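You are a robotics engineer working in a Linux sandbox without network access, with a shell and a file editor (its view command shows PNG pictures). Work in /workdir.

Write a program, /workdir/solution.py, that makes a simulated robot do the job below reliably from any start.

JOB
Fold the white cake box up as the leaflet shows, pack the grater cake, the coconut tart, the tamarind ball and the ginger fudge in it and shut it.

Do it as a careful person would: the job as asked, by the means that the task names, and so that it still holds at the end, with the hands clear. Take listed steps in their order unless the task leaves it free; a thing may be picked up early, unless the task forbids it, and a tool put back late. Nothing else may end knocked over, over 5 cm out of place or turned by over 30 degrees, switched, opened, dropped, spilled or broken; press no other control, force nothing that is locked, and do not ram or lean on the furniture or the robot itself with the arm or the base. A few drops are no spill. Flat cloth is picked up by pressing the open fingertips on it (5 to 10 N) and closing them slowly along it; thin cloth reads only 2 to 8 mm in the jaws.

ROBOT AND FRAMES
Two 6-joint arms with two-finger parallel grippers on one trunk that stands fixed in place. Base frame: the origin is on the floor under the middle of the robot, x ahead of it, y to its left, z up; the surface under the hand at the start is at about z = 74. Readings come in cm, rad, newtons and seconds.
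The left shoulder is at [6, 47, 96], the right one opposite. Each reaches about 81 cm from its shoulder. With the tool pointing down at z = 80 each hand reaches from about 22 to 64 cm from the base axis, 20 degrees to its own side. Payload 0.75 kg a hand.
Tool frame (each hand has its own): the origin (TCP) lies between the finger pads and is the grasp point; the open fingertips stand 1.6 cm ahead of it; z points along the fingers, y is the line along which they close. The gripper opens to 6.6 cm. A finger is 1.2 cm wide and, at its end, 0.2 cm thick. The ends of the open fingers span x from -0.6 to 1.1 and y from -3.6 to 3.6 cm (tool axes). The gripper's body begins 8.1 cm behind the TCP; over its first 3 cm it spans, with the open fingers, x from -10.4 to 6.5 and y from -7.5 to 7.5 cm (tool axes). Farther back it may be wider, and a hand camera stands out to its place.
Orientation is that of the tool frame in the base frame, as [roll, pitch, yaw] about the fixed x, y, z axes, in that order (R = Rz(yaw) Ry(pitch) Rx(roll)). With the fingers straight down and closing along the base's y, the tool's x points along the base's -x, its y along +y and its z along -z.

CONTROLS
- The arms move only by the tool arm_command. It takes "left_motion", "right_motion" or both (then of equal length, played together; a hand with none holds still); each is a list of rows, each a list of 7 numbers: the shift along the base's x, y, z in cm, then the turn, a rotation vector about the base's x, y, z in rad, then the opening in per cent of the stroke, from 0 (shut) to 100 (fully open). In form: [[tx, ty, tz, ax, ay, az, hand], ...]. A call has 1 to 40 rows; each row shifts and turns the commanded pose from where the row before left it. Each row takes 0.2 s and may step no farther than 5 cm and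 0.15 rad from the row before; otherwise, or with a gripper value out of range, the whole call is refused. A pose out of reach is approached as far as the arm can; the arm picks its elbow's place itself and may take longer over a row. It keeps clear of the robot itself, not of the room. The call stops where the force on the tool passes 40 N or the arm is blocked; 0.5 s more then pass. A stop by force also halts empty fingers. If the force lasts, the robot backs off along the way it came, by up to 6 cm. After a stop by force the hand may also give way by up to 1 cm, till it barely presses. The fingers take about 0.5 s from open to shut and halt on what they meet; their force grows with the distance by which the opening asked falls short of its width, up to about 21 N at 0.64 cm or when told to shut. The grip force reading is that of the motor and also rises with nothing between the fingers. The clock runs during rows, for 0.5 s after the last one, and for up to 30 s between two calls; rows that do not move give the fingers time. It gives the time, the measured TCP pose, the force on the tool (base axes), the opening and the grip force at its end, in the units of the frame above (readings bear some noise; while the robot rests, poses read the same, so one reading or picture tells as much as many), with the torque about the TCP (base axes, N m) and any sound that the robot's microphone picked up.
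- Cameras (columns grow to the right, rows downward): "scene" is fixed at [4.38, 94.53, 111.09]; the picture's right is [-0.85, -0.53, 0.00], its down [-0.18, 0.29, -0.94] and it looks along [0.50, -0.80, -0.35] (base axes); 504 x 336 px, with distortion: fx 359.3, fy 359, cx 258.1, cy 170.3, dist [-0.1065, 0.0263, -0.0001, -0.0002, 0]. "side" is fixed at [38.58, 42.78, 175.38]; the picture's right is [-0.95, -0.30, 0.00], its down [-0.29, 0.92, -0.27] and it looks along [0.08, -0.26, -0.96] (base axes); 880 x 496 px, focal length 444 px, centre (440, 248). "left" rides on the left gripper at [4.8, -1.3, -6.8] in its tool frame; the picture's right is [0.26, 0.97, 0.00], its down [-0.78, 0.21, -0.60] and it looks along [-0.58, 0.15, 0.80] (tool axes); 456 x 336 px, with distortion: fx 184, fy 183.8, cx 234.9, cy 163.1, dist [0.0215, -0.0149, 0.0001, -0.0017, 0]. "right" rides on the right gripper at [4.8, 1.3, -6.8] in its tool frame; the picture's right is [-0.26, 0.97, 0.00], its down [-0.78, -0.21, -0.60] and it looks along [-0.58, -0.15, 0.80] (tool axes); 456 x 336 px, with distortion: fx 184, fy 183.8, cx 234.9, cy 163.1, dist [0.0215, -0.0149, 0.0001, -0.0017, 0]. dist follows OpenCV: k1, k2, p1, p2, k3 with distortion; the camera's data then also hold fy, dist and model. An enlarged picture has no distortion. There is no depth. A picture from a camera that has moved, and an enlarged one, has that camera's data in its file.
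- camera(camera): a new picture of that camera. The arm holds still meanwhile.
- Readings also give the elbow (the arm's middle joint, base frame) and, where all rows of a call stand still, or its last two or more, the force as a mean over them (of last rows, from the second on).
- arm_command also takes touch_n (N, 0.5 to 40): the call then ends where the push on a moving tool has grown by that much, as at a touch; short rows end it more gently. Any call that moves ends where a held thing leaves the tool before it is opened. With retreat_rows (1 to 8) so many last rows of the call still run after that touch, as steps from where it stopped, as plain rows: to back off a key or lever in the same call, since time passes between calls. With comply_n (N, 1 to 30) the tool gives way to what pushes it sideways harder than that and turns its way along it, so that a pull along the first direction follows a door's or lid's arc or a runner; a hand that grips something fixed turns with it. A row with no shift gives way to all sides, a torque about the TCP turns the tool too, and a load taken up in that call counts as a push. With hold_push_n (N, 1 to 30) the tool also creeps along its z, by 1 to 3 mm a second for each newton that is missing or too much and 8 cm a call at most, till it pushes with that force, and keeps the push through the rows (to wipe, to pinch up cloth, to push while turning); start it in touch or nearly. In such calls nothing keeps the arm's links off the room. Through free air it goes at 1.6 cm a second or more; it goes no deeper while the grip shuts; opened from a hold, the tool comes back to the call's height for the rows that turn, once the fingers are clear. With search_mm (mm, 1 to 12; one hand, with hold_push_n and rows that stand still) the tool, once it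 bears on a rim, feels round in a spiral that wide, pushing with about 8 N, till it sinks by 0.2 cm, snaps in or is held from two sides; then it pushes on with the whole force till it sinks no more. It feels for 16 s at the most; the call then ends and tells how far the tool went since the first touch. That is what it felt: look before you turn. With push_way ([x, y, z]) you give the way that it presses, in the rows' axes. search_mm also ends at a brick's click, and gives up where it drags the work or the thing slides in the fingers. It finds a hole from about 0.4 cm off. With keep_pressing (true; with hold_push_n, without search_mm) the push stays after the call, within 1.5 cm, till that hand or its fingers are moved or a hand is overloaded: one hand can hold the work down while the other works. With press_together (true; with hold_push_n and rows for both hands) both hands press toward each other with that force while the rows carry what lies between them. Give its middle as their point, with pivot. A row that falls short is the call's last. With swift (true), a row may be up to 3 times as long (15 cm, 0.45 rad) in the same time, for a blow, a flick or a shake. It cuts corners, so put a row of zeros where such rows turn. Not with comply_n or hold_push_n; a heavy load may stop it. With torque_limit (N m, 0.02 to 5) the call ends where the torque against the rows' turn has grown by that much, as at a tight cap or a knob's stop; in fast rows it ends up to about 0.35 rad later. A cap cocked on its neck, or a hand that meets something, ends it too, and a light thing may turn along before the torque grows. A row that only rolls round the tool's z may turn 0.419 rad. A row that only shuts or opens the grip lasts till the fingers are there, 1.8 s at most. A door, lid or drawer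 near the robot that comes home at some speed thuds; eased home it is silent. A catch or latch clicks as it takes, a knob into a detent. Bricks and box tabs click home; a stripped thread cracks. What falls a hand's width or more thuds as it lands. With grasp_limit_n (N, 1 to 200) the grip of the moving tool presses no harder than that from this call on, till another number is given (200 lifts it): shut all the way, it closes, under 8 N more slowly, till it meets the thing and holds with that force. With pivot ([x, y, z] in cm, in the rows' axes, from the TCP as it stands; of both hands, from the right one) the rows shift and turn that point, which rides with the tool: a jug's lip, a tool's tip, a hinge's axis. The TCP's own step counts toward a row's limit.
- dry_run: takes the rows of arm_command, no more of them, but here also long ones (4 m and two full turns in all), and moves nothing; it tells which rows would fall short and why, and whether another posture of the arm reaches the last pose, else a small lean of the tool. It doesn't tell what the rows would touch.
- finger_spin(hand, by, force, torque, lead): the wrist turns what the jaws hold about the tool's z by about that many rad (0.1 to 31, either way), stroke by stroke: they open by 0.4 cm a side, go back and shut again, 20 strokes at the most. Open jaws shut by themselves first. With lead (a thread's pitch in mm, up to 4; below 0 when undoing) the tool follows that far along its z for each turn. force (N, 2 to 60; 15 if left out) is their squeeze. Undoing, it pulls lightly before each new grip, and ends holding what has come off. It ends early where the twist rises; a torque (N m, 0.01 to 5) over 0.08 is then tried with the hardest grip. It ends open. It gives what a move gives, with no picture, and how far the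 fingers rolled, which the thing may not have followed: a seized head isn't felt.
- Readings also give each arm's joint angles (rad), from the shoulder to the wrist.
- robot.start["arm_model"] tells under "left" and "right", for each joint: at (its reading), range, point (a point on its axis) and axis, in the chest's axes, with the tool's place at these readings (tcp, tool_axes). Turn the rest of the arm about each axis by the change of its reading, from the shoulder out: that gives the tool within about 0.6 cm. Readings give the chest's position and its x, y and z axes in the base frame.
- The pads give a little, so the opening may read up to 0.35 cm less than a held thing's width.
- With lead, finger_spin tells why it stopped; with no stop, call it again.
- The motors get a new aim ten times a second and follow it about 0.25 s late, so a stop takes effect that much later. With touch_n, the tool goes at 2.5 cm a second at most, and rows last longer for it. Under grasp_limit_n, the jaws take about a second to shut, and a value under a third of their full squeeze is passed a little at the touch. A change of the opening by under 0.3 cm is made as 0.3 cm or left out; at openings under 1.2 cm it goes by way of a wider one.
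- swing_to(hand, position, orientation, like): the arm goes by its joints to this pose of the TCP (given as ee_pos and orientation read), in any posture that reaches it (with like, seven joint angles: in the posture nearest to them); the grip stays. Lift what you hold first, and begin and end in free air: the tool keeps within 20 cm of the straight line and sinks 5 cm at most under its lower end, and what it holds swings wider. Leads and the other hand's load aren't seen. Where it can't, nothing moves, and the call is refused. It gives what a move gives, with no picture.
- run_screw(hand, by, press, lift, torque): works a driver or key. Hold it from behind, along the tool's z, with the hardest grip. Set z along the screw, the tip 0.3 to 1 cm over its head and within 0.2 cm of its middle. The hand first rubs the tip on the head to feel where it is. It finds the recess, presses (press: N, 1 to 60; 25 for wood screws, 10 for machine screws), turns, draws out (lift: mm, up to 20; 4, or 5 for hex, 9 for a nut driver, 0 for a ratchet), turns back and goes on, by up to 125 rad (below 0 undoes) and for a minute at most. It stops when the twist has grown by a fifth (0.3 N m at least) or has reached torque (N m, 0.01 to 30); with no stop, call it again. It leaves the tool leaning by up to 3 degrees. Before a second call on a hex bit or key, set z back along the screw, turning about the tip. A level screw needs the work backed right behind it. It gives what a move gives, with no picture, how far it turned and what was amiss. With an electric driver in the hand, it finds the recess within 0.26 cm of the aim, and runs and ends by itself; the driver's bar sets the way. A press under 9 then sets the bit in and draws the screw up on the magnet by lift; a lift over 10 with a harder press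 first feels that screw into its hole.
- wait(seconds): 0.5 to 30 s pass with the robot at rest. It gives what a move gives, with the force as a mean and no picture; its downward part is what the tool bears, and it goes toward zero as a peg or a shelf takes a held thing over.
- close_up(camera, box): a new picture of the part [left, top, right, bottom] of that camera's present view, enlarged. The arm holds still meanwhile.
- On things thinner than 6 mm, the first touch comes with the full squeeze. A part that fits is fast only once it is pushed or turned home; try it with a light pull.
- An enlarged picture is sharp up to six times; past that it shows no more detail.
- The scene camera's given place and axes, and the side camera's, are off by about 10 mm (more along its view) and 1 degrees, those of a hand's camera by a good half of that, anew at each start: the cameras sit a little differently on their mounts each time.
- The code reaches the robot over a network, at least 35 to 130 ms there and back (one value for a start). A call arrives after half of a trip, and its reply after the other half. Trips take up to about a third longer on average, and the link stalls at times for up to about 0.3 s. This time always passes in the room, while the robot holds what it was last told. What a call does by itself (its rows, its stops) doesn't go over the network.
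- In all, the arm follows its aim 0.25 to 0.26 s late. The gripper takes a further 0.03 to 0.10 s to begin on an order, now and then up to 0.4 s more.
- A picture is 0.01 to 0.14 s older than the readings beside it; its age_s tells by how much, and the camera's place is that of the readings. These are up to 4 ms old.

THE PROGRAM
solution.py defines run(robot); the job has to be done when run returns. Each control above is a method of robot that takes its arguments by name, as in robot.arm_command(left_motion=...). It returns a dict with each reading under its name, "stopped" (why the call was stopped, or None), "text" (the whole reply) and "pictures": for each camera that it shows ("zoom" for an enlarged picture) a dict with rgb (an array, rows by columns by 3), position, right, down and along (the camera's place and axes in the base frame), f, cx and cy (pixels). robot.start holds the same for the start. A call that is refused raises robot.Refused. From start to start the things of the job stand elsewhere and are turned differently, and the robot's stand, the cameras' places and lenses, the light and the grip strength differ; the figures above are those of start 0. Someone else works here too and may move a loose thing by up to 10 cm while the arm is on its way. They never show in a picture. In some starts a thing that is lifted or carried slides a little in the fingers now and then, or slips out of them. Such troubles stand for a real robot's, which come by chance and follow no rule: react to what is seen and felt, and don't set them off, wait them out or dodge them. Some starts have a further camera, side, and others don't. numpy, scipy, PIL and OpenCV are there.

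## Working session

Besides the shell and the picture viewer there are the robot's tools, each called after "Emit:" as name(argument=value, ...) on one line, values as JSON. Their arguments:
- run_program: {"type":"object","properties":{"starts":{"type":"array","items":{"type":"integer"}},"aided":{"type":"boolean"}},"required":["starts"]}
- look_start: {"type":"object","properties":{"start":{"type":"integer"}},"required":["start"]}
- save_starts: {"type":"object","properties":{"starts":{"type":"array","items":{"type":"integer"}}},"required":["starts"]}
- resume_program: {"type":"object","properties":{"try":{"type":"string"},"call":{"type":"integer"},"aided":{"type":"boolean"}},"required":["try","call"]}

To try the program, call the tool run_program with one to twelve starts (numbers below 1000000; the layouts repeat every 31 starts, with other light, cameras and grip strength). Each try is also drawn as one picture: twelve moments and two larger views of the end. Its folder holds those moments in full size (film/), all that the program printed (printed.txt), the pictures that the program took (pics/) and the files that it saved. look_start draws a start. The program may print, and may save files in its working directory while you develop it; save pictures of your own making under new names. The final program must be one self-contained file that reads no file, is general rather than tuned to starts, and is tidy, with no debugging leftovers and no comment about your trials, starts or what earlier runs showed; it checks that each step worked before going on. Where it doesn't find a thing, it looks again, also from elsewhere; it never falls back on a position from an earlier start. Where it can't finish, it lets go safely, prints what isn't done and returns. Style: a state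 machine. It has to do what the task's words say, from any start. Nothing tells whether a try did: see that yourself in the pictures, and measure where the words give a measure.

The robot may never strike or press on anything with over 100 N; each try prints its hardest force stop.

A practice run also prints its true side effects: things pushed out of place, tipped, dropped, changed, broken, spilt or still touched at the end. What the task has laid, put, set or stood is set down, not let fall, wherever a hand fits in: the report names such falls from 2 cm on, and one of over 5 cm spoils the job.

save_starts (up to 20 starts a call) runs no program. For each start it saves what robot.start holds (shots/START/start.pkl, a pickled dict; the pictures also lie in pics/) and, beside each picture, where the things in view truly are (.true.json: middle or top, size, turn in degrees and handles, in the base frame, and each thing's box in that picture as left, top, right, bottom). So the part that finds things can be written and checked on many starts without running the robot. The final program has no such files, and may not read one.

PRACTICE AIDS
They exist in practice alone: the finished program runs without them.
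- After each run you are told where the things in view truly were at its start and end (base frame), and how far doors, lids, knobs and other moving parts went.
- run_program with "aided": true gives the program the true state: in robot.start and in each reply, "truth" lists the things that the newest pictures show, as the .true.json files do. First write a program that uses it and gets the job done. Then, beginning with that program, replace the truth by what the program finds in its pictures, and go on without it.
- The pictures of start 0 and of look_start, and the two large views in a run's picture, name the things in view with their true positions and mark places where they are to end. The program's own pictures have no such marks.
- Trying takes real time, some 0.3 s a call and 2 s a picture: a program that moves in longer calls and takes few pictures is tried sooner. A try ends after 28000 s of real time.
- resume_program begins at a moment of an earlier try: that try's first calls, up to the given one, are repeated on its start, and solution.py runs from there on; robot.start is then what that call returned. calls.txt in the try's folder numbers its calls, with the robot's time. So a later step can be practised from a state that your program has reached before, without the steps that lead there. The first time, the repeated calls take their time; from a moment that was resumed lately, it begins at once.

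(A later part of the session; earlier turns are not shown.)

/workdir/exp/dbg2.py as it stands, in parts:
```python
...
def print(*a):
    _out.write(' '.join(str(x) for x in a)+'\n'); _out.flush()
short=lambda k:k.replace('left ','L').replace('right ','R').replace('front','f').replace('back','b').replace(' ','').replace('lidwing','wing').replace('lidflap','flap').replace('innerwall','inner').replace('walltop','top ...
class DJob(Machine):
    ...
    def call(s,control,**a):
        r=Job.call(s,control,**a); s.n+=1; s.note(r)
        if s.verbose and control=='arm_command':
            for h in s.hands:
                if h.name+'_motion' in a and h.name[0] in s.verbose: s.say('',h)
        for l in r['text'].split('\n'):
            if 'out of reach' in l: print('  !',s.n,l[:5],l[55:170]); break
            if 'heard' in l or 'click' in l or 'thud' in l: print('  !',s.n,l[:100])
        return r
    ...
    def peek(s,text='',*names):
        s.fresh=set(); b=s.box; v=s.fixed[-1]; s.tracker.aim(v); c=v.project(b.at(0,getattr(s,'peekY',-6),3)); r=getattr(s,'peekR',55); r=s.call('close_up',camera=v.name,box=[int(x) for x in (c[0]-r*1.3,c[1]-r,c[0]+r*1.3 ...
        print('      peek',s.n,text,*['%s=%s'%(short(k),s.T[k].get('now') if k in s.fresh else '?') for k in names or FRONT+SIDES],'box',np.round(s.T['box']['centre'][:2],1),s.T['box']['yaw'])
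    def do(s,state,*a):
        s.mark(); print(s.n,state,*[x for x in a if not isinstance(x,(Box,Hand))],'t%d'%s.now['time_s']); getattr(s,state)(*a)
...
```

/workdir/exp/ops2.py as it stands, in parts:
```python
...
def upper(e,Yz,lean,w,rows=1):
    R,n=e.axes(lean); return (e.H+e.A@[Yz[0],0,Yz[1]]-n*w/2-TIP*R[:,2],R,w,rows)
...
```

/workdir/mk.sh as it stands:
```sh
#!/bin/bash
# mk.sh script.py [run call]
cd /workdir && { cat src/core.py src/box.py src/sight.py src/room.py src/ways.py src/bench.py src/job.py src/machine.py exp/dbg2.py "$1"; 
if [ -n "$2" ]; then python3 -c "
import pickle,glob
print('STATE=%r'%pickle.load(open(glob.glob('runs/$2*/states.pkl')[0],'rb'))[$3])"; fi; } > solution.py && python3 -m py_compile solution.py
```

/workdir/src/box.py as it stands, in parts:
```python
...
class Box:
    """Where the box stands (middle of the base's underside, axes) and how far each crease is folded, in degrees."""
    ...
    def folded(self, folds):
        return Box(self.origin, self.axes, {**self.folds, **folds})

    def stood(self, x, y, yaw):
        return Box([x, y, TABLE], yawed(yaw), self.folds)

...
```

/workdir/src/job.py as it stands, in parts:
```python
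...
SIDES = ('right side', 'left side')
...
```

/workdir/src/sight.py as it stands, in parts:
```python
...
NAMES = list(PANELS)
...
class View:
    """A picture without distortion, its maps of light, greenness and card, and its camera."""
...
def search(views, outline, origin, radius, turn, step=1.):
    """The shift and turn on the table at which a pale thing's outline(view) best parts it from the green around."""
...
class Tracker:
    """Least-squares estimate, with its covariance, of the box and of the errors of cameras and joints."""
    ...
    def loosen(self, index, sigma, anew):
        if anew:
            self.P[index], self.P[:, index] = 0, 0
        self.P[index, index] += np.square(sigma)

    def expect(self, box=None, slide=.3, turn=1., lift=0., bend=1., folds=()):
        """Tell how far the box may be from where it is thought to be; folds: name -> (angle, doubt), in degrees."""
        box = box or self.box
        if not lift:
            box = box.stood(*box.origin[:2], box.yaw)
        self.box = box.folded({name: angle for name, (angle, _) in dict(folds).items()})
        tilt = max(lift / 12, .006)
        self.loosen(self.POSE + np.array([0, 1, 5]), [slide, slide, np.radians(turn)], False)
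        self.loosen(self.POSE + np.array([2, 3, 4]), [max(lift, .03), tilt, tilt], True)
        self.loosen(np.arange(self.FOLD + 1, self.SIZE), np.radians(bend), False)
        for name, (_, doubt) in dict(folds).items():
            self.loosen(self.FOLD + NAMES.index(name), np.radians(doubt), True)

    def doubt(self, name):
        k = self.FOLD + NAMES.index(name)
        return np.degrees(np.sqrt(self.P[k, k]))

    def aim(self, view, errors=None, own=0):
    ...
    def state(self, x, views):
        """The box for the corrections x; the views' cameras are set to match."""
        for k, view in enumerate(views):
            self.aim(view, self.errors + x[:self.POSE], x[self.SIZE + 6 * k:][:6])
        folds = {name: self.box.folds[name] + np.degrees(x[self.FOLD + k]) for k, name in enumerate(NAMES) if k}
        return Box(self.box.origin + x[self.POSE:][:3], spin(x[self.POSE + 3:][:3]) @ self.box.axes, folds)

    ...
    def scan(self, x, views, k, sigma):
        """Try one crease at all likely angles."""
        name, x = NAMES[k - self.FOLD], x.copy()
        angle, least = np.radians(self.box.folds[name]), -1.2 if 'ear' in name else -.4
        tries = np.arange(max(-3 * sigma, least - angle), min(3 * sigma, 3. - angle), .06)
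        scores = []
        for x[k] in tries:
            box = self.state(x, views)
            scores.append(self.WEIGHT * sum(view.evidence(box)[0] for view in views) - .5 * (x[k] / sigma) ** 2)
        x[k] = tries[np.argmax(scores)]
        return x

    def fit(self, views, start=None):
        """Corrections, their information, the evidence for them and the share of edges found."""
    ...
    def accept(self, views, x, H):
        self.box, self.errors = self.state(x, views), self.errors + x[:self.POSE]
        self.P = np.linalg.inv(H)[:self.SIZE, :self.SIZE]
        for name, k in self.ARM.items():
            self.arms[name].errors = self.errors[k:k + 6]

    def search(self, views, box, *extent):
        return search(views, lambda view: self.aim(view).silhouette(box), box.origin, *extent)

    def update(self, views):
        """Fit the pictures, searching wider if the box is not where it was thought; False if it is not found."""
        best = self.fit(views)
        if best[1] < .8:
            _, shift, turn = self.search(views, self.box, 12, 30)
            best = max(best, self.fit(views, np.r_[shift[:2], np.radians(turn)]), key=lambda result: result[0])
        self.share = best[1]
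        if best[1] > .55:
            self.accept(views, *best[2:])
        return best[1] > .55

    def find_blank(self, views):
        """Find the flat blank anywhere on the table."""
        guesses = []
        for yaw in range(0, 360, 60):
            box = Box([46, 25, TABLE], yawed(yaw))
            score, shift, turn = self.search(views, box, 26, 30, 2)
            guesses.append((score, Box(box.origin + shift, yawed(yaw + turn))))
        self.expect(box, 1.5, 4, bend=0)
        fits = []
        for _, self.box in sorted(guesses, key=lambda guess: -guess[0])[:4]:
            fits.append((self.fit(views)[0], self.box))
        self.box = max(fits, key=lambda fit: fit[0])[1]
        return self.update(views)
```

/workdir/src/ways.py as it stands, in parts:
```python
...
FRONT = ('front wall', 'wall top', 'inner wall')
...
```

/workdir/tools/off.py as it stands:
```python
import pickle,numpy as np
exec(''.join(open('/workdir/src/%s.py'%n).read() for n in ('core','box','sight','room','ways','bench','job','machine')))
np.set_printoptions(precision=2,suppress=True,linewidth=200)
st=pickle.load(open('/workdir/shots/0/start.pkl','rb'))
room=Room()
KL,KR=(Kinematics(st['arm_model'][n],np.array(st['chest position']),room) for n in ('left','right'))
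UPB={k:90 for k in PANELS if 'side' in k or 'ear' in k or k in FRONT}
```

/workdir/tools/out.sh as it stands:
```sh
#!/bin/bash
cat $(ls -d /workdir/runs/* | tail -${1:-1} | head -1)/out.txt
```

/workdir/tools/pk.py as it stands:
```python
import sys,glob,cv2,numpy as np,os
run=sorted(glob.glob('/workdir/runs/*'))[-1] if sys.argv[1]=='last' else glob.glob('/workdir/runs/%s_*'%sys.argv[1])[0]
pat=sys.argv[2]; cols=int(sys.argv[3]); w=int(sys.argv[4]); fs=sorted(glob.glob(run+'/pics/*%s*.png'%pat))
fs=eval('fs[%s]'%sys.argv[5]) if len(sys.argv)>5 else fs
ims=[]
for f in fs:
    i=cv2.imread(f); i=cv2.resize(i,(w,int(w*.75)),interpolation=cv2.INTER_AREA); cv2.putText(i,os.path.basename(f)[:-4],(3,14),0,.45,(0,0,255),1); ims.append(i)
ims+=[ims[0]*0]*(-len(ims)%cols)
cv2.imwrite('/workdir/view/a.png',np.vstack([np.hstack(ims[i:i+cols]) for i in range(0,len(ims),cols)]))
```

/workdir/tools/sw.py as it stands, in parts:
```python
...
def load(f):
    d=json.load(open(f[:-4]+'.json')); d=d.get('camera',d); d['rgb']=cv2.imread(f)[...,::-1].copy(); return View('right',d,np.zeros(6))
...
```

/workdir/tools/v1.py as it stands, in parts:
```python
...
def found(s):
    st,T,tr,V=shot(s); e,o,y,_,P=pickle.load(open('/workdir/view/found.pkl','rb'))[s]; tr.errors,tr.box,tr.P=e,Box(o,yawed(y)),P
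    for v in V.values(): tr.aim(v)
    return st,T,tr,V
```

```bash
cd /workdir && python3 - <<'E'
s=open('exp/dbg2.py').read()
s=s.replace("""        for l in r['text'].split('\\n'):""","""        if getattr(s,'each',None) and control=='arm_command': s.peek('',*s.each)
        for l in r['text'].split('\\n'):""")
s=s.replace("""print('      peek',s.n,text,*['%s=%s'%(short(k),s.T[k].get('now') if k in s.fresh else '?') for k in names or FRONT+SIDES],'box',np.round(s.T['box']['centre'][:2],1),s.T['box']['yaw'])""","""print('       >',text,*['%s=%s'%(short(k),round(s.T[k].get('now')) if k in s.fresh else '?') for k in names or FRONT+SIDES],np.round(s.T['box']['centre'][:2],1))""")
open('exp/dbg2.py','w').write(s)
E
cat > exp/r1.py <<'E'
def script(j):
    j.verbose='l'; j.each=FRONT+SIDES
    j.do('roll_front')
E
./mk.sh exp/r1.py 169_start10 347
```

```text
(no output)
```

Emit:
resume_program(try="169_start10", call=347, aided=true)

```text
start 10: the program ran to its end; ended at 560 s after 45 calls; force stops 0; side effects: sweet tray was pushed out of place; picture: runs/170_start10/film.png
truly, at the start (base frame, cm): white cake box middle [47.7, 29.3, 74.1], turned 35.0 degrees; grater cake middle [43.5, 1.4, 75.5], turned -133.0 degrees; white cake box inside top [47.6, 29.5, 74.3], turned 35.0 degrees; coconut tart middle [37.7, -4.1, 75.4], turned -137.0 degrees; tamarind ball middle [49.3, -4.7, 75.7], turned -137.0 degrees; ginger fudge middle [43.5, -10.2, 75.4], turned -57.0 degrees; cooling tray middle [43.5, -4.4, 74.6], turned -137.0 degrees; white cake box left side middle [39.0, 23.2, 74.1], turned to 0.0 degrees (shut 90.0, open 0.0); white cake box back wall middle [41.3, 38.4, 74.1], turned to -0.0 degrees (shut 90.0, open 0.0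); white cake box left back ear middle [32.7, 32.3, 74.1], turned to 0.0 degrees (shut 90.0, open 0.0); white cake box front wall middle [54.1, 20.2, 74.1], turned to -0.0 degrees (shut 90.0, open 0.0); white cake box left front ear middle [45.5, 14.0, 74.1], turned to -0.0 degrees (shut 90.0, open 0.0); white cake box right side middle [56.4, 35.5, 74.1], turned to 0.0 degrees (shut 90.0, open 0.0); white cake box wall top middle [55.7, 18.0, 74.1], turned to -0.0 degrees (shut 90.0, open 0.0); white cake box right back ear middle [50.0, 44.5, 74.1], turned to 0.0 degrees (shut 90.0, open 0.0); white cake box inner wall middle [57.3, 15.7, 74.1], turned to 0.0 degrees (shut 90.0, open 0.0)
truly, at the end (base frame, cm): white cake box middle [39.4, 21.7, 74.1], turned -14.0 degrees; grater cake middle [50.4, -6.4, 75.5], turned -132.0 degrees; white cake box inside top [39.4, 21.9, 74.3], turned -14.0 degrees; coconut tart middle [44.7, -12.0, 75.4], turned -136.0 degrees; tamarind ball middle [56.2, -12.4, 75.7], turned -136.0 degrees; ginger fudge middle [50.5, -18.0, 75.4], turned -56.0 degrees; white cake box wall top middle [37.4, 13.6, 79.2], turned to 73.2 degrees (shut 90.0, open 0.0); white cake box inner wall middle [37.5, 14.0, 76.8], turned to 105.6 degrees (shut 90.0, open 0.0); white cake box front wall middle [37.3, 13.3, 76.6], turned to 89.7 degrees (shut 90.0, open 0.0); white cake box right front ear middle [42.5, 12.4, 76.7], turned to 89.6 degrees (shut 90.0, open 0.0); white cake box left front ear middle [32.3, 14.9, 76.6], turned to 89.6 degrees (shut 90.0, open 0.0); white cake box right side middle [47.3, 19.8, 76.6], turned to 88.6 degrees (shut 90.0, open 0.0); white cake box left side middle [31.4, 23.7, 76.6], turned to 90.0 degrees (shut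 90.0, open 0.0); white cake box right back ear middle [46.7, 28.7, 76.7], turned to 86.4 degrees (shut 90.0, open 0.0); white cake box left back ear middle [36.1, 31.4, 76.6], turned to 84.1 degrees (shut 90.0, open 0.0); white cake box back wall middle [42.0, 32.5, 74.5], turned to 8.0 degrees (shut 90.0, open 0.0)
truly, parts that move: white cake box left side turns from 90 (shut) to 0 (open) degrees: 0 at the start, 0 to 157.2 on the way, 90 at the end; white cake box back wall turns from 90 (shut) to 0 (open) degrees: -0 at the start, -2.8 to 56.1 on the way, 8 at the end; white cake box left back ear turns from 90 (shut) to 0 (open) degrees: 0 at the start, -61 to 155.1 on the way, 84.1 at the end; white cake box front wall turns from 90 (shut) to 0 (open) degrees: -0 at the start, -5.9 to 90.7 on the way, 89.7 at the end; white cake box left front ear turns from 90 (shut) to 0 (open) degrees: -0 at the start, -60.6 to 157.4 on the way, 89.6 at the end; white cake box right side turns from 90 (shut) to 0 (open) degrees: 0 at the start, 0 to 145.3 on the way, 88.6 at the end; white cake box wall top turns from 90 (shut) to 0 (open) degrees: -0 at the start, -3.5 to 82.4 on the way, 73.2 at the end; white cake box right back ear turns from 90 (shut) to 0 (open) degrees: 0 at the start, -20.9 to 159.8 on the way, 86.4 at the end
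```

```bash
cd /workdir && tools/out.sh | cut -c1-150 | sed 's/  */ /g' | awk '/^ >/{printf "%s",$0; next}{printf "\n%s",$0}'; python3 tools/pk.py last zoom 6 260 -18:
```

```text
347 roll_front t504 > fwall=46 top=4 inner=8 Rside=86 Lside=90 [39.6 20.8]
 350 l w5.00 (-0.0 -18.4 11.6) (0.0 -13.8 13.5) F -15 17 -1 > fwall=46 top=4 inner=8 Rside=86 Lside=90 [39.6 20.8]
 354 0.79 1.9s (39.5 20.6 -12) d[-0.1 -0.2 0.1] 0 fwall=50/46 inner=-0/8 bwall=7/? lid=9/? Lside=91/90 Lfear=88/87 Lbear=85/85 Rside=86/86 Rfear=88
 355 l w5.00 (0.0 -18.7 12.2) (0.0 -14.1 14.1) F -11 11 -2 > fwall=46 top=4 inner=8 Rside=86 Lside=90 [39.6 20.8]
 l [0, 0] m0.27
 357 l w5.00 (0.1 -16.0 6.0) (0.1 -11.3 7.9) F 14 -16 -3 > fwall=46 top=4 inner=8 Rside=86 Lside=90 [39.6 20.8]
 359 l w0.18 (0.0 -10.2 8.6) F 12 -9 -3 > fwall=67 top=8 inner=14 Rside=86 Lside=90 [39.6 21.2]
 361 l w0.18 (0.1 -4.6 6.9) F -8 -1 7 > fwall=90 top=36 inner=28 Rside=86 Lside=90 [39.7 21.4]
 363 l w0.00 (0.6 -4.1 6.0) F 11 -6 -3 > fwall=86 top=64 inner=24 Rside=86 Lside=90 [39.8 20.6]
 367 0.81 1.5s (39.6 20.5 -13) d[-0.2 -0.1 0.1] -0 fwall=86/86 top=60/64 inner=28/24
 368 l w5.47 (0.1 -9.1 3.9) (0.1 -3.9 5.6) F -9 8 4 > fwall=76 top=78 inner=22 Rside=87 Lside=90 [39.6 21.6]
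 370 l w3.70 (0.1 -8.7 3.8) (0.1 -5.2 5.2) F -10 10 7 > fwall=75 top=82 inner=22 Rside=88 Lside=90 [39.6 21.7]
 372 l w2.84 (0.2 -9.0 4.0) (0.2 -6.2 4.2) F 5 -1 10 > fwall=80 top=43 inner=87 Rside=90 Lside=90 [39.6 21.1]
 374 l w2.91 (-0.7 -9.0 0.2) (-0.7 -6.1 0.2) F -1 1 16 > fwall=88 top=69 inner=86 Rside=89 Lside=90 [38.8 20.5]
 376 l w0.81 (0.0 -8.8 0.3) (0.0 -8.0 0.5) F -10 9 2 > fwall=90 top=70 inner=110 Rside=88 Lside=90 [39.6 20.4]
 378 l w1.46 (0.4 -9.6 0.6) (0.4 -8.2 0.3) F -1 -3 10 > fwall=91 top=71 inner=109 Rside=88 Lside=90 [39.9 20.2]
 380 l w0.82 (0.1 -8.6 0.3) (0.1 -7.8 0.4) F -7 6 9 > fwall=90 top=69 inner=111 Rside=88 Lside=90 [39.5 20.6]
 382 l w1.41 (0.1 -9.2 0.6) (0.1 -7.8 0.2) F 8 -7 12 > fwall=91 top=73 inner=107 Rside=88 Lside=90 [39.6 20.7]
 384 l w0.82 (-0.0 -8.6 0.2) (-0.0 -7.8 0.4) F -6 5 8 > fwall=90 top=71 inner=109 Rside=88 Lside=90 [39.5 20.6]
 386 l w1.42 (0.0 -9.2 0.6) (0.0 -7.8 0.2) F 8 -6 10 > fwall=91 top=74 inner=106 Rside=89 Lside=90 [39.5 20.7]
 388 l w3.46 (-0.4 -9.7 7.0) (-0.4 -6.3 6.2) F -2 0 -8 > fwall=90 top=73 inner=106 Rside=89 Lside=90 [39.4 21.7]
 392 0.74 2.0s (39.2 21.6 -14) d[-0.2 -0.1 0. ] 0 fwall=109/90 top=78/73 inner=100/106
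END 392
```

View /workdir/view/a.png

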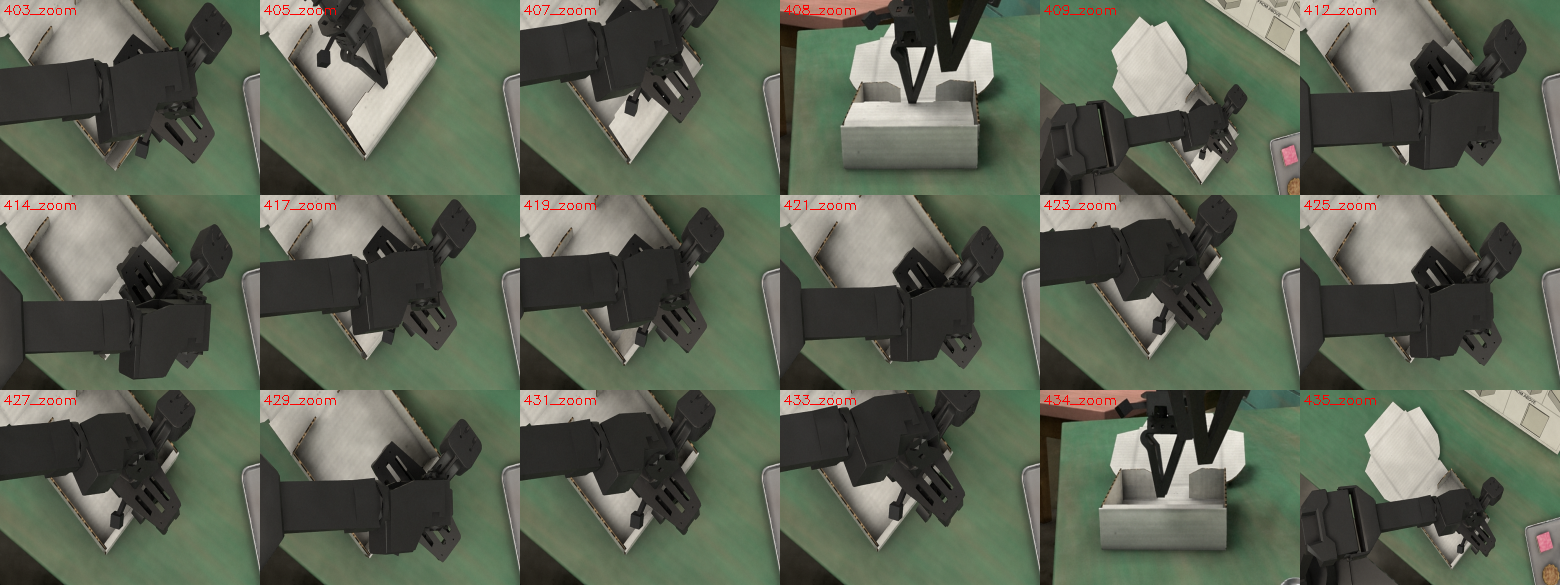

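```bash
cd /workdir && for r in 8 11; do grep -A10 -m2 ' shut t' runs/169_start$r/out.txt | cut -c1-120 | sed 's/  */ /g' | head -$((r==8?20:9)); done; grep -h -A6 ' shut t' runs/16[89]_start{1,2,6,7,9,13,17,24,26}/out.txt | grep -E 'lid=[56]' | cut -c1-100; for r in 168_start2 169_start8 169_start11 169_start13 168_start6; do grep -A3 -m1 'raise_wing left' runs/$r/out.txt | cut -c1-110| sed 's/  */ /g' | paste -sd'|'; done
```

```text
631 shut t952
 637 0.86 0.3s (35.8 17.3 -12) d[0.7 0.1 0.1] 1
 r [0, 48, 0] m0.17
 645 0.75 0.8s (35.9 17.5 -12) d[0.7 0. 0.1] -0
 l [0, 0] m0.50
 653 0.76 2.2s (36.0 17.7 -13) d[0.7 0.2 0.1] -1 bwall=93/90 lid=24/27
 658 0.64 1.3s (36.1 17.6 -12) d[0.7 0.2 0.1] 1 lid=62/61
 668 0.87 0.5s (36.1 18.1 -12) d[0.7 0. 0.1] -0 bwall=85/86 lid=81/80 flap=85/89 Rwing=99/102
668 shut t1009
 674 0.78 0.7s (36.1 18.2 -12) d[0.7 0.1 0.1] -0 flap=80/89
 r [0, 48, 0] m0.17
 681 0.56 0.5s (36.1 18.3 -12) d[ 0.7 -0. 0.1] -0 bwall=87/46 flap=79/?
 l [0, 0] m0.51
 689 0.62 2.3s (36.2 18.4 -12) d[0.8 0. 0.1] -0 bwall=83/81 lid=50/53
 694 0.61 1.4s (36.2 18.5 -12) d[0.7 0.1 0.1] -0 bwall=89/88 lid=64/65 flap=78/61
 704 0.50 1.2s (36.2 18.5 -12) d[ 0.9 -1.1 0.1] -0 bwall=88/52 lid=94/54 flap=85/47
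shut: the box is not where it was
 709 0.84 2.8s (36.0 19.6 -11) d[ 0.7 -0. 0.1] 1
709 carry t1075
624 shut t946
 630 0.86 0.3s (35.8 18.2 -13) d[-0.5 0.5 0.1] 0
 r [0, 48, 0] m0.15
 638 0.84 0.3s (35.9 18.4 -13) d[-0.5 0.5 0.1] 1
 l [0, 0] m0.51
 646 0.86 1.1s (35.8 18.5 -13) d[-0.6 0.5 0.1] 1 bwall=88/90 lid=31/28
 651 0.54 1.3s (35.8 18.5 -13) d[-0.6 0.5 0.1] 1 lid=66/62
shut: the box is not where it was
 658 0.68 5.8s (35.9 18.5 -12) d[-0.4 0.5 0.1] 1 top=90/? inner=90/? bwall=136/48 lid=85/32
   680 0.69 1.5s (36.0 18.6 -12) d[-0.4 -0.1  0.1] -0 lid=63/58
   710 0.71 1.7s (36.3 13.8 -12) d[0.  0.8 0.1] 1 lid=63/59
   651 0.60 1.7s (36.3 12.2 -12) d[0.  0.1 0. ] 1 lid=66/60
   683 0.76 1.7s (40.1 16.5 -12) d[-0.2  0.   0. ] 0 lid=61/60
   631 0.76 1.4s (36.2 16.3 -12) d[-0.2 -0.4  0. ] 0 lid=64/59
   651 0.61 1.3s (37.0 20.8 -11) d[-0.2 -0.2  0. ] 1 top=90/82 inner=90/97 lid=64/61
   661 0.81 0.7s (36.4 11.8 -12) d[ 0.6 -0.6  0. ] -1 top=90/82 lid=61/61 Rwing=95/?
   649 0.72 1.4s (36.1 11.6 -12) d[-0.   0.1  0. ] -0 lid=62/60
   635 0.80 1.4s (36.1 11.7 -12) d[0.5 0.1 0. ] 0 lid=62/61
429 raise_wing left lid wing t637| 434 0.83 0.3s (37.2 11.0 -14) d[-0. 0.5 0. ] 0| l [24, -30, -30, 1] m0.33| 451 0.83 1.7s (38.0 10.7 -20) d[-0. 0.4 0. ] 0 Lwing=62/61
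421 raise_wing left lid wing t623| 426 0.91 0.2s (37.7 11.0 -13) d[0.8 0. 0.1] 0| l [24, -30, -30, 1] m0.33| 445 0.92 1.7s (39.2 9.9 -27) d[0.7 0.1 0.1] -0 flap=-0/? Lwing=17/15
437 raise_wing left lid wing t651| 442 0.90 0.3s (37.5 11.2 -13) d[-0.5 0.5 0.1] 0| l [24, -30, -30, 1] m0.33| 461 0.83 3.9s (38.6 10.7 -23) d[-0.5 0.5 0.1] 0 Lwing=20/20
438 raise_wing left lid wing t688| 443 0.83 0.2s (37.4 11.1 -13) d[-0.1 0. 0.1] 0 top=90/81 inner=90/98| l [24, -30, -30, 1] m0.31|raise_wing left lid wing: the left lid wing was missed
464 raise_wing left lid wing t726| 469 0.88 0.3s (38.0 11.3 -12) d[0.1 0.5 0.1] -0| l [24, -30, -30, 1] m0.34| 486 0.90 1.8s (38.3 11.2 -14) d[0.1 0.5 0.1] -0 Lwing=105/103
```

```bash
cd /workdir && python3 - <<'E'
s=open('src/sight.py').read()
s=s.replace('''        box = box or self.box
        if not lift:
            box = box.stood(*box.origin[:2], box.yaw)
        self.box = box.folded({name: angle for name, (angle, _) in dict(folds).items()})
        tilt = max(lift / 12, .006)''','''        box = box or self.box
        self.box, tilt = box if lift else box.stood(*box.origin[:2], box.yaw), max(lift / 12, .006)''')
s=s.replace('''        for name, (_, doubt) in dict(folds).items():
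            self.loosen(self.FOLD + NAMES.index(name), np.radians(doubt), True)

    def doubt(self, name):
        k = self.FOLD + NAMES.index(name)
        return np.degrees(np.sqrt(self.P[k, k]))
''','''        self.assume(dict(folds))

    def assume(self, folds):
        for name, (angle, doubt) in folds.items():
            self.box = self.box.folded({name: angle})
            self.loosen(self.FOLD + NAMES.index(name), np.radians(doubt), True)
''')
s=s.replace('''        angle, least = np.radians(self.box.folds[name]), -1.2 if 'ear' in name else -.4
        tries = np.arange(max(-3 * sigma, least - angle), min(3 * sigma, 3. - angle), .06)''','''        ends = np.radians([-70, 120] if 'ear' in name else [-20, 96] if name in ('front wall', 'back wall') else [-20, 125])
        low, high = np.clip(np.radians(self.box.folds[name]) + np.array([-3, 3]) * sigma, *ends) - np.radians(self.box.folds[name])
        tries = np.arange(low, high + .01, .06)''')
i=s.index('    def update(self, views'); j=s.index('    def find_blank')
s=s[:i]+'''    def update(self, views, outcomes=({},)):
        """Fit the pictures under the likeliest of some sets of folds, searching wider if need be; False if the box is not found."""
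        box, P, fits = self.box, self.P, []
        for folds in outcomes:
            self.box, self.P = box, P.copy()
            self.assume(folds)
            fits.append((*self.fit(views), self.box, self.P))
        *best, self.box, self.P = max(fits, key=lambda fit: fit[0])
        if best[1] < .8:
            _, shift, turn = self.search(views, self.box, 12, 30)
            best = max(best, self.fit(views, np.r_[shift[:2], np.radians(turn)]), key=lambda fit: fit[0])
        self.share = best[1]
        if self.share > .48:
            self.accept(views, *best[2:])
        return self.share > .48

'''+s[j:]
open('src/sight.py','w').write(s)
E
grep -n "doubt(" src/*.py exp/dbg2.py | head; grep -A9 'def evidence' src/sight.py; grep -A8 'def loosen' src/sight.py
cat > tools/hy.py <<'E'
exec(open('/workdir/tools/off.py').read())
import sys,glob
def chain(names,doubt,*rows): return [{n:(a,doubt) for n,a in zip(names,r)} for r in rows]
FR=chain(FRONT,9,(2,5,9),(47,5,8),(45,35,12),(30,60,15))+[{'front wall':(89.5,1.5),'wall top':(78,5),'inner wall':(101,5)}]
LD=chain(('back wall','lid'),9,(8,8),(35,12),(48,32),(50,55))+[{'back wall':(86,3),'lid':(80,4),'lid flap':(88,8)},{'back wall':(88,2),'lid':(94,3),'lid flap':(85,2)}]
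for a in sys.argv[1:]:
    r,n,k=a.split(':'); L=[l for l in pickle.load(open(glob.glob('/workdir/runs/%s*/looks.pkl'%r)[0],'rb')) if l['n']<=int(n)][-1]
    views=[]
    for name,p,j,sl in L['views']:
        v=View(name,{**p,'rgb':cv2.imdecode(p['rgb'],1)},j); v.slack=sl; views.append(v)
    o=[]; names=FRONT if k=='f' else ('back wall','lid')
    for h in (FR if k=='f' else LD):
        t=Tracker({'left':KL,'right':KR}); t.box=Box(*L['box']); t.errors=L['errors'].copy(); t.P=L['P'].copy(); t.assume(h)
        s,sh,x,H=t.fit(views); b=t.state(x,views); o.append('%d %.2f %s'%(s,sh,'/'.join('%d'%b.folds[m] for m in names)))
    print(a,'true',[L['T'].get(m,{}).get('now') for m in names],*o,sep=' | ')
E
python3 tools/hy.py 169_start10:375:f 169_start18:369:f 170:392:f 169_start9:362:f 169_start26:362:f 169_start11:658:l 169_start8:668:l 169_start8:681:l 169_start8:704:l 169_start8:709:l 169_start9:643:l 169_start13:662:l
```

```text
    def evidence(self, box):
        """How much the picture speaks for the box's edges, how many of them it shows and how many it should."""
        edges = self.edges(box, 2)
        if not edges:
            return np.zeros(3)
        known, like = edges.known[:, 2], (edges.like * [.6, 1, 1, 1, .6]).max(1)
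        odds = np.where(edges.rim, .25 + 2.2 * like, .6 + 1.8 * like) * (.2 + .8 * edges.card[:, 1:4].max(1))
        return np.array([np.log(odds[known]).sum(), (like[known] > .25).sum(), known.sum()])

    def cover(self, box):
    def loosen(self, index, sigma, anew):
        if anew:
            self.P[index], self.P[:, index] = 0, 0
        self.P[index, index] += np.square(sigma)

    def expect(self, box=None, slide=.3, turn=1., lift=0., bend=1., folds=()):
        """Tell how far the box may be from where it is thought to be; folds: name -> (angle, doubt), in degrees."""
        box = box or self.box
        self.box, tilt = box if lift else box.stood(*box.origin[:2], box.yaw), max(lift / 12, .006)
169_start10:375:f | true | [38.7, 35.9, 8.2] | -40 0.58 3/5/9 | 129 0.87 45/15/17 | 130 0.88 43/29/6 | 97 0.78 34/59/15 | 59 0.62 90/78/100
169_start18:369:f | true | [53.4, 32.7, 15.2] | -24 0.57 -6/4/9 | 50 0.68 60/16/18 | 56 0.69 51/36/14 | 5 0.61 37/59/14 | 36 0.62 89/77/100
170:392:f | true | [89.7, 73.2, 105.6] | -78 0.58 1/4/8 | -9 0.64 60/9/11 | -13 0.64 49/36/12 | -14 0.64 25/59/14 | 137 0.80 91/76/102
169_start9:362:f | true | [89.5, 80.6, 98.5] | 123 0.77 -4/2/6 | 81 0.76 46/4/7 | 88 0.77 45/34/11 | 100 0.77 30/60/15 | 262 0.89 88/83/102
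169_start26:362:f | true | [89.5, 80.6, 98.5] | -49 0.65 2/5/9 | 55 0.77 56/8/10 | 92 0.78 45/35/12 | 55 0.72 22/63/18 | 171 0.82 88/78/101
169_start11:658:l | true | [47.7, 32.5] | -69 0.60 33/19 | 286 0.91 47/31 | 269 0.89 46/33 | 264 0.88 45/35 | 184 0.77 89/85 | 193 0.78 89/87
169_start8:668:l | true | [86.1, 79.8] | -103 0.35 16/10 | -93 0.37 24/0 | -142 0.28 57/31 | -96 0.45 74/77 | 176 0.87 84/80 | 32 0.52 85/90
169_start8:681:l | true | [45.8, None] | 19 0.57 13/11 | 16 0.57 21/3 | 141 0.80 49/38 | 148 0.81 47/40 | 46 0.59 87/84 | 53 0.58 89/89
169_start8:704:l | true | [52.2, 53.5] | -12 0.47 19/11 | -3 0.58 49/1 | 90 0.63 68/30 | 147 0.83 50/54 | -15 0.49 100/78 | 10 0.49 89/88
169_start8:709:l | true | [52.2, 53.5] | -253 0.37 26/17 | -223 0.37 27/6 | 167 0.84 50/54 | 168 0.84 49/56 | 9 0.54 90/87 | -1 0.49 89/89
169_start9:643:l | true | [87.6, 94.7] | -82 0.56 8/8 | 0 0.61 28/1 | -38 0.53 56/31 | -24 0.56 73/63 | 213 0.85 90/88 | 234 0.90 88/90
169_start13:662:l | true | [87.6, 94.7] | -39 0.54 7/7 | -81 0.50 34/11 | -94 0.47 60/24 | -154 0.45 67/62 | 263 0.86 88/93 | 271 0.86 87/94
```

```bash
cd /workdir && cat > tools/var.py <<'E'
import sys,glob,re,collections
pat=sys.argv[1]; D=collections.defaultdict(list)
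for r in sorted(glob.glob('/workdir/runs/*')):
    if int(r.split('/')[-1][:3])<int(sys.argv[2]): continue
    T=open(r+'/out.txt').read()
    for m in re.finditer(r'^\d+ (%s[\w ]*?) t\d+\n((?:(?!\d+ \w+ .*t\d+\n).*\n)*)'%pat,T,re.M):
        v=re.findall(r' l (\[.*\]) m(\S+)',m[2]); a=m[1].split()
        key={'raise_wing':'wing','raise_side':'side','raise_flap':'flap','turn_ear':'bear','turn_front_ear':'fear'}[a[0]]; key=key if key=='flap' else a[1][0].upper()+key
        g=re.findall(r' %s=\S+?/(\S+)'%key,m[2])
        if v: D[key+v[-1][0].replace(' ','')].append((g[-1] if g else '-')+('!' if re.search(r'^\w+ .*: ',m[2],re.M) else ''))
for k in sorted(D): print(k,*D[k])
E
python3 tools/var.py 'raise_[wsf]' 166
```

```text
Lside[-2,-30,-30,1] 95
Lside[-2,0,0,0] 84 89 87 93 78! 89 91 88 89 88
Lside[-2,10,0,0] 88 88
Lside[-2,10,10,0] 92 92
Lside[-2,30,30,0] 58!
Lside[0,-10,-10,0] 92
Lside[0,-10,-10,1] - 94
Lside[0,10,0,0] 88 90
Lwing[22,10,10,0] 103
Lwing[24,-30,-30,1] 61 103 20 -! 15
Lwing[24,0,0,0] 103
Lwing[24,10,10,0] 93 103 103 103 103 103 103 103 103 103 102
Lwing[24,20,20,0] 100
Rside[-2,0,0,1] 87 - 96 96 92 88 89
Rside[-2,10,0,1] 90
Rside[-2,10,10,1] 88
Rside[-2,20,0,1] 88 87 88 87 86 90 87 88 89
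Rside[-2,30,0,1] 88
Rside[0,10,0,1] 89
Rside[0,10,10,1] 79
Rwing[24,-20,-20,1] 99
Rwing[24,20,20,0] 100 103
Rwing[24,30,30,0] 92 103 103 103 103 103 103 103 103 102 103 103 103
flap[0,0,0,1] 58 61 60 61 62 60 60 63 61 -! 61 59 60 61 61 61
```

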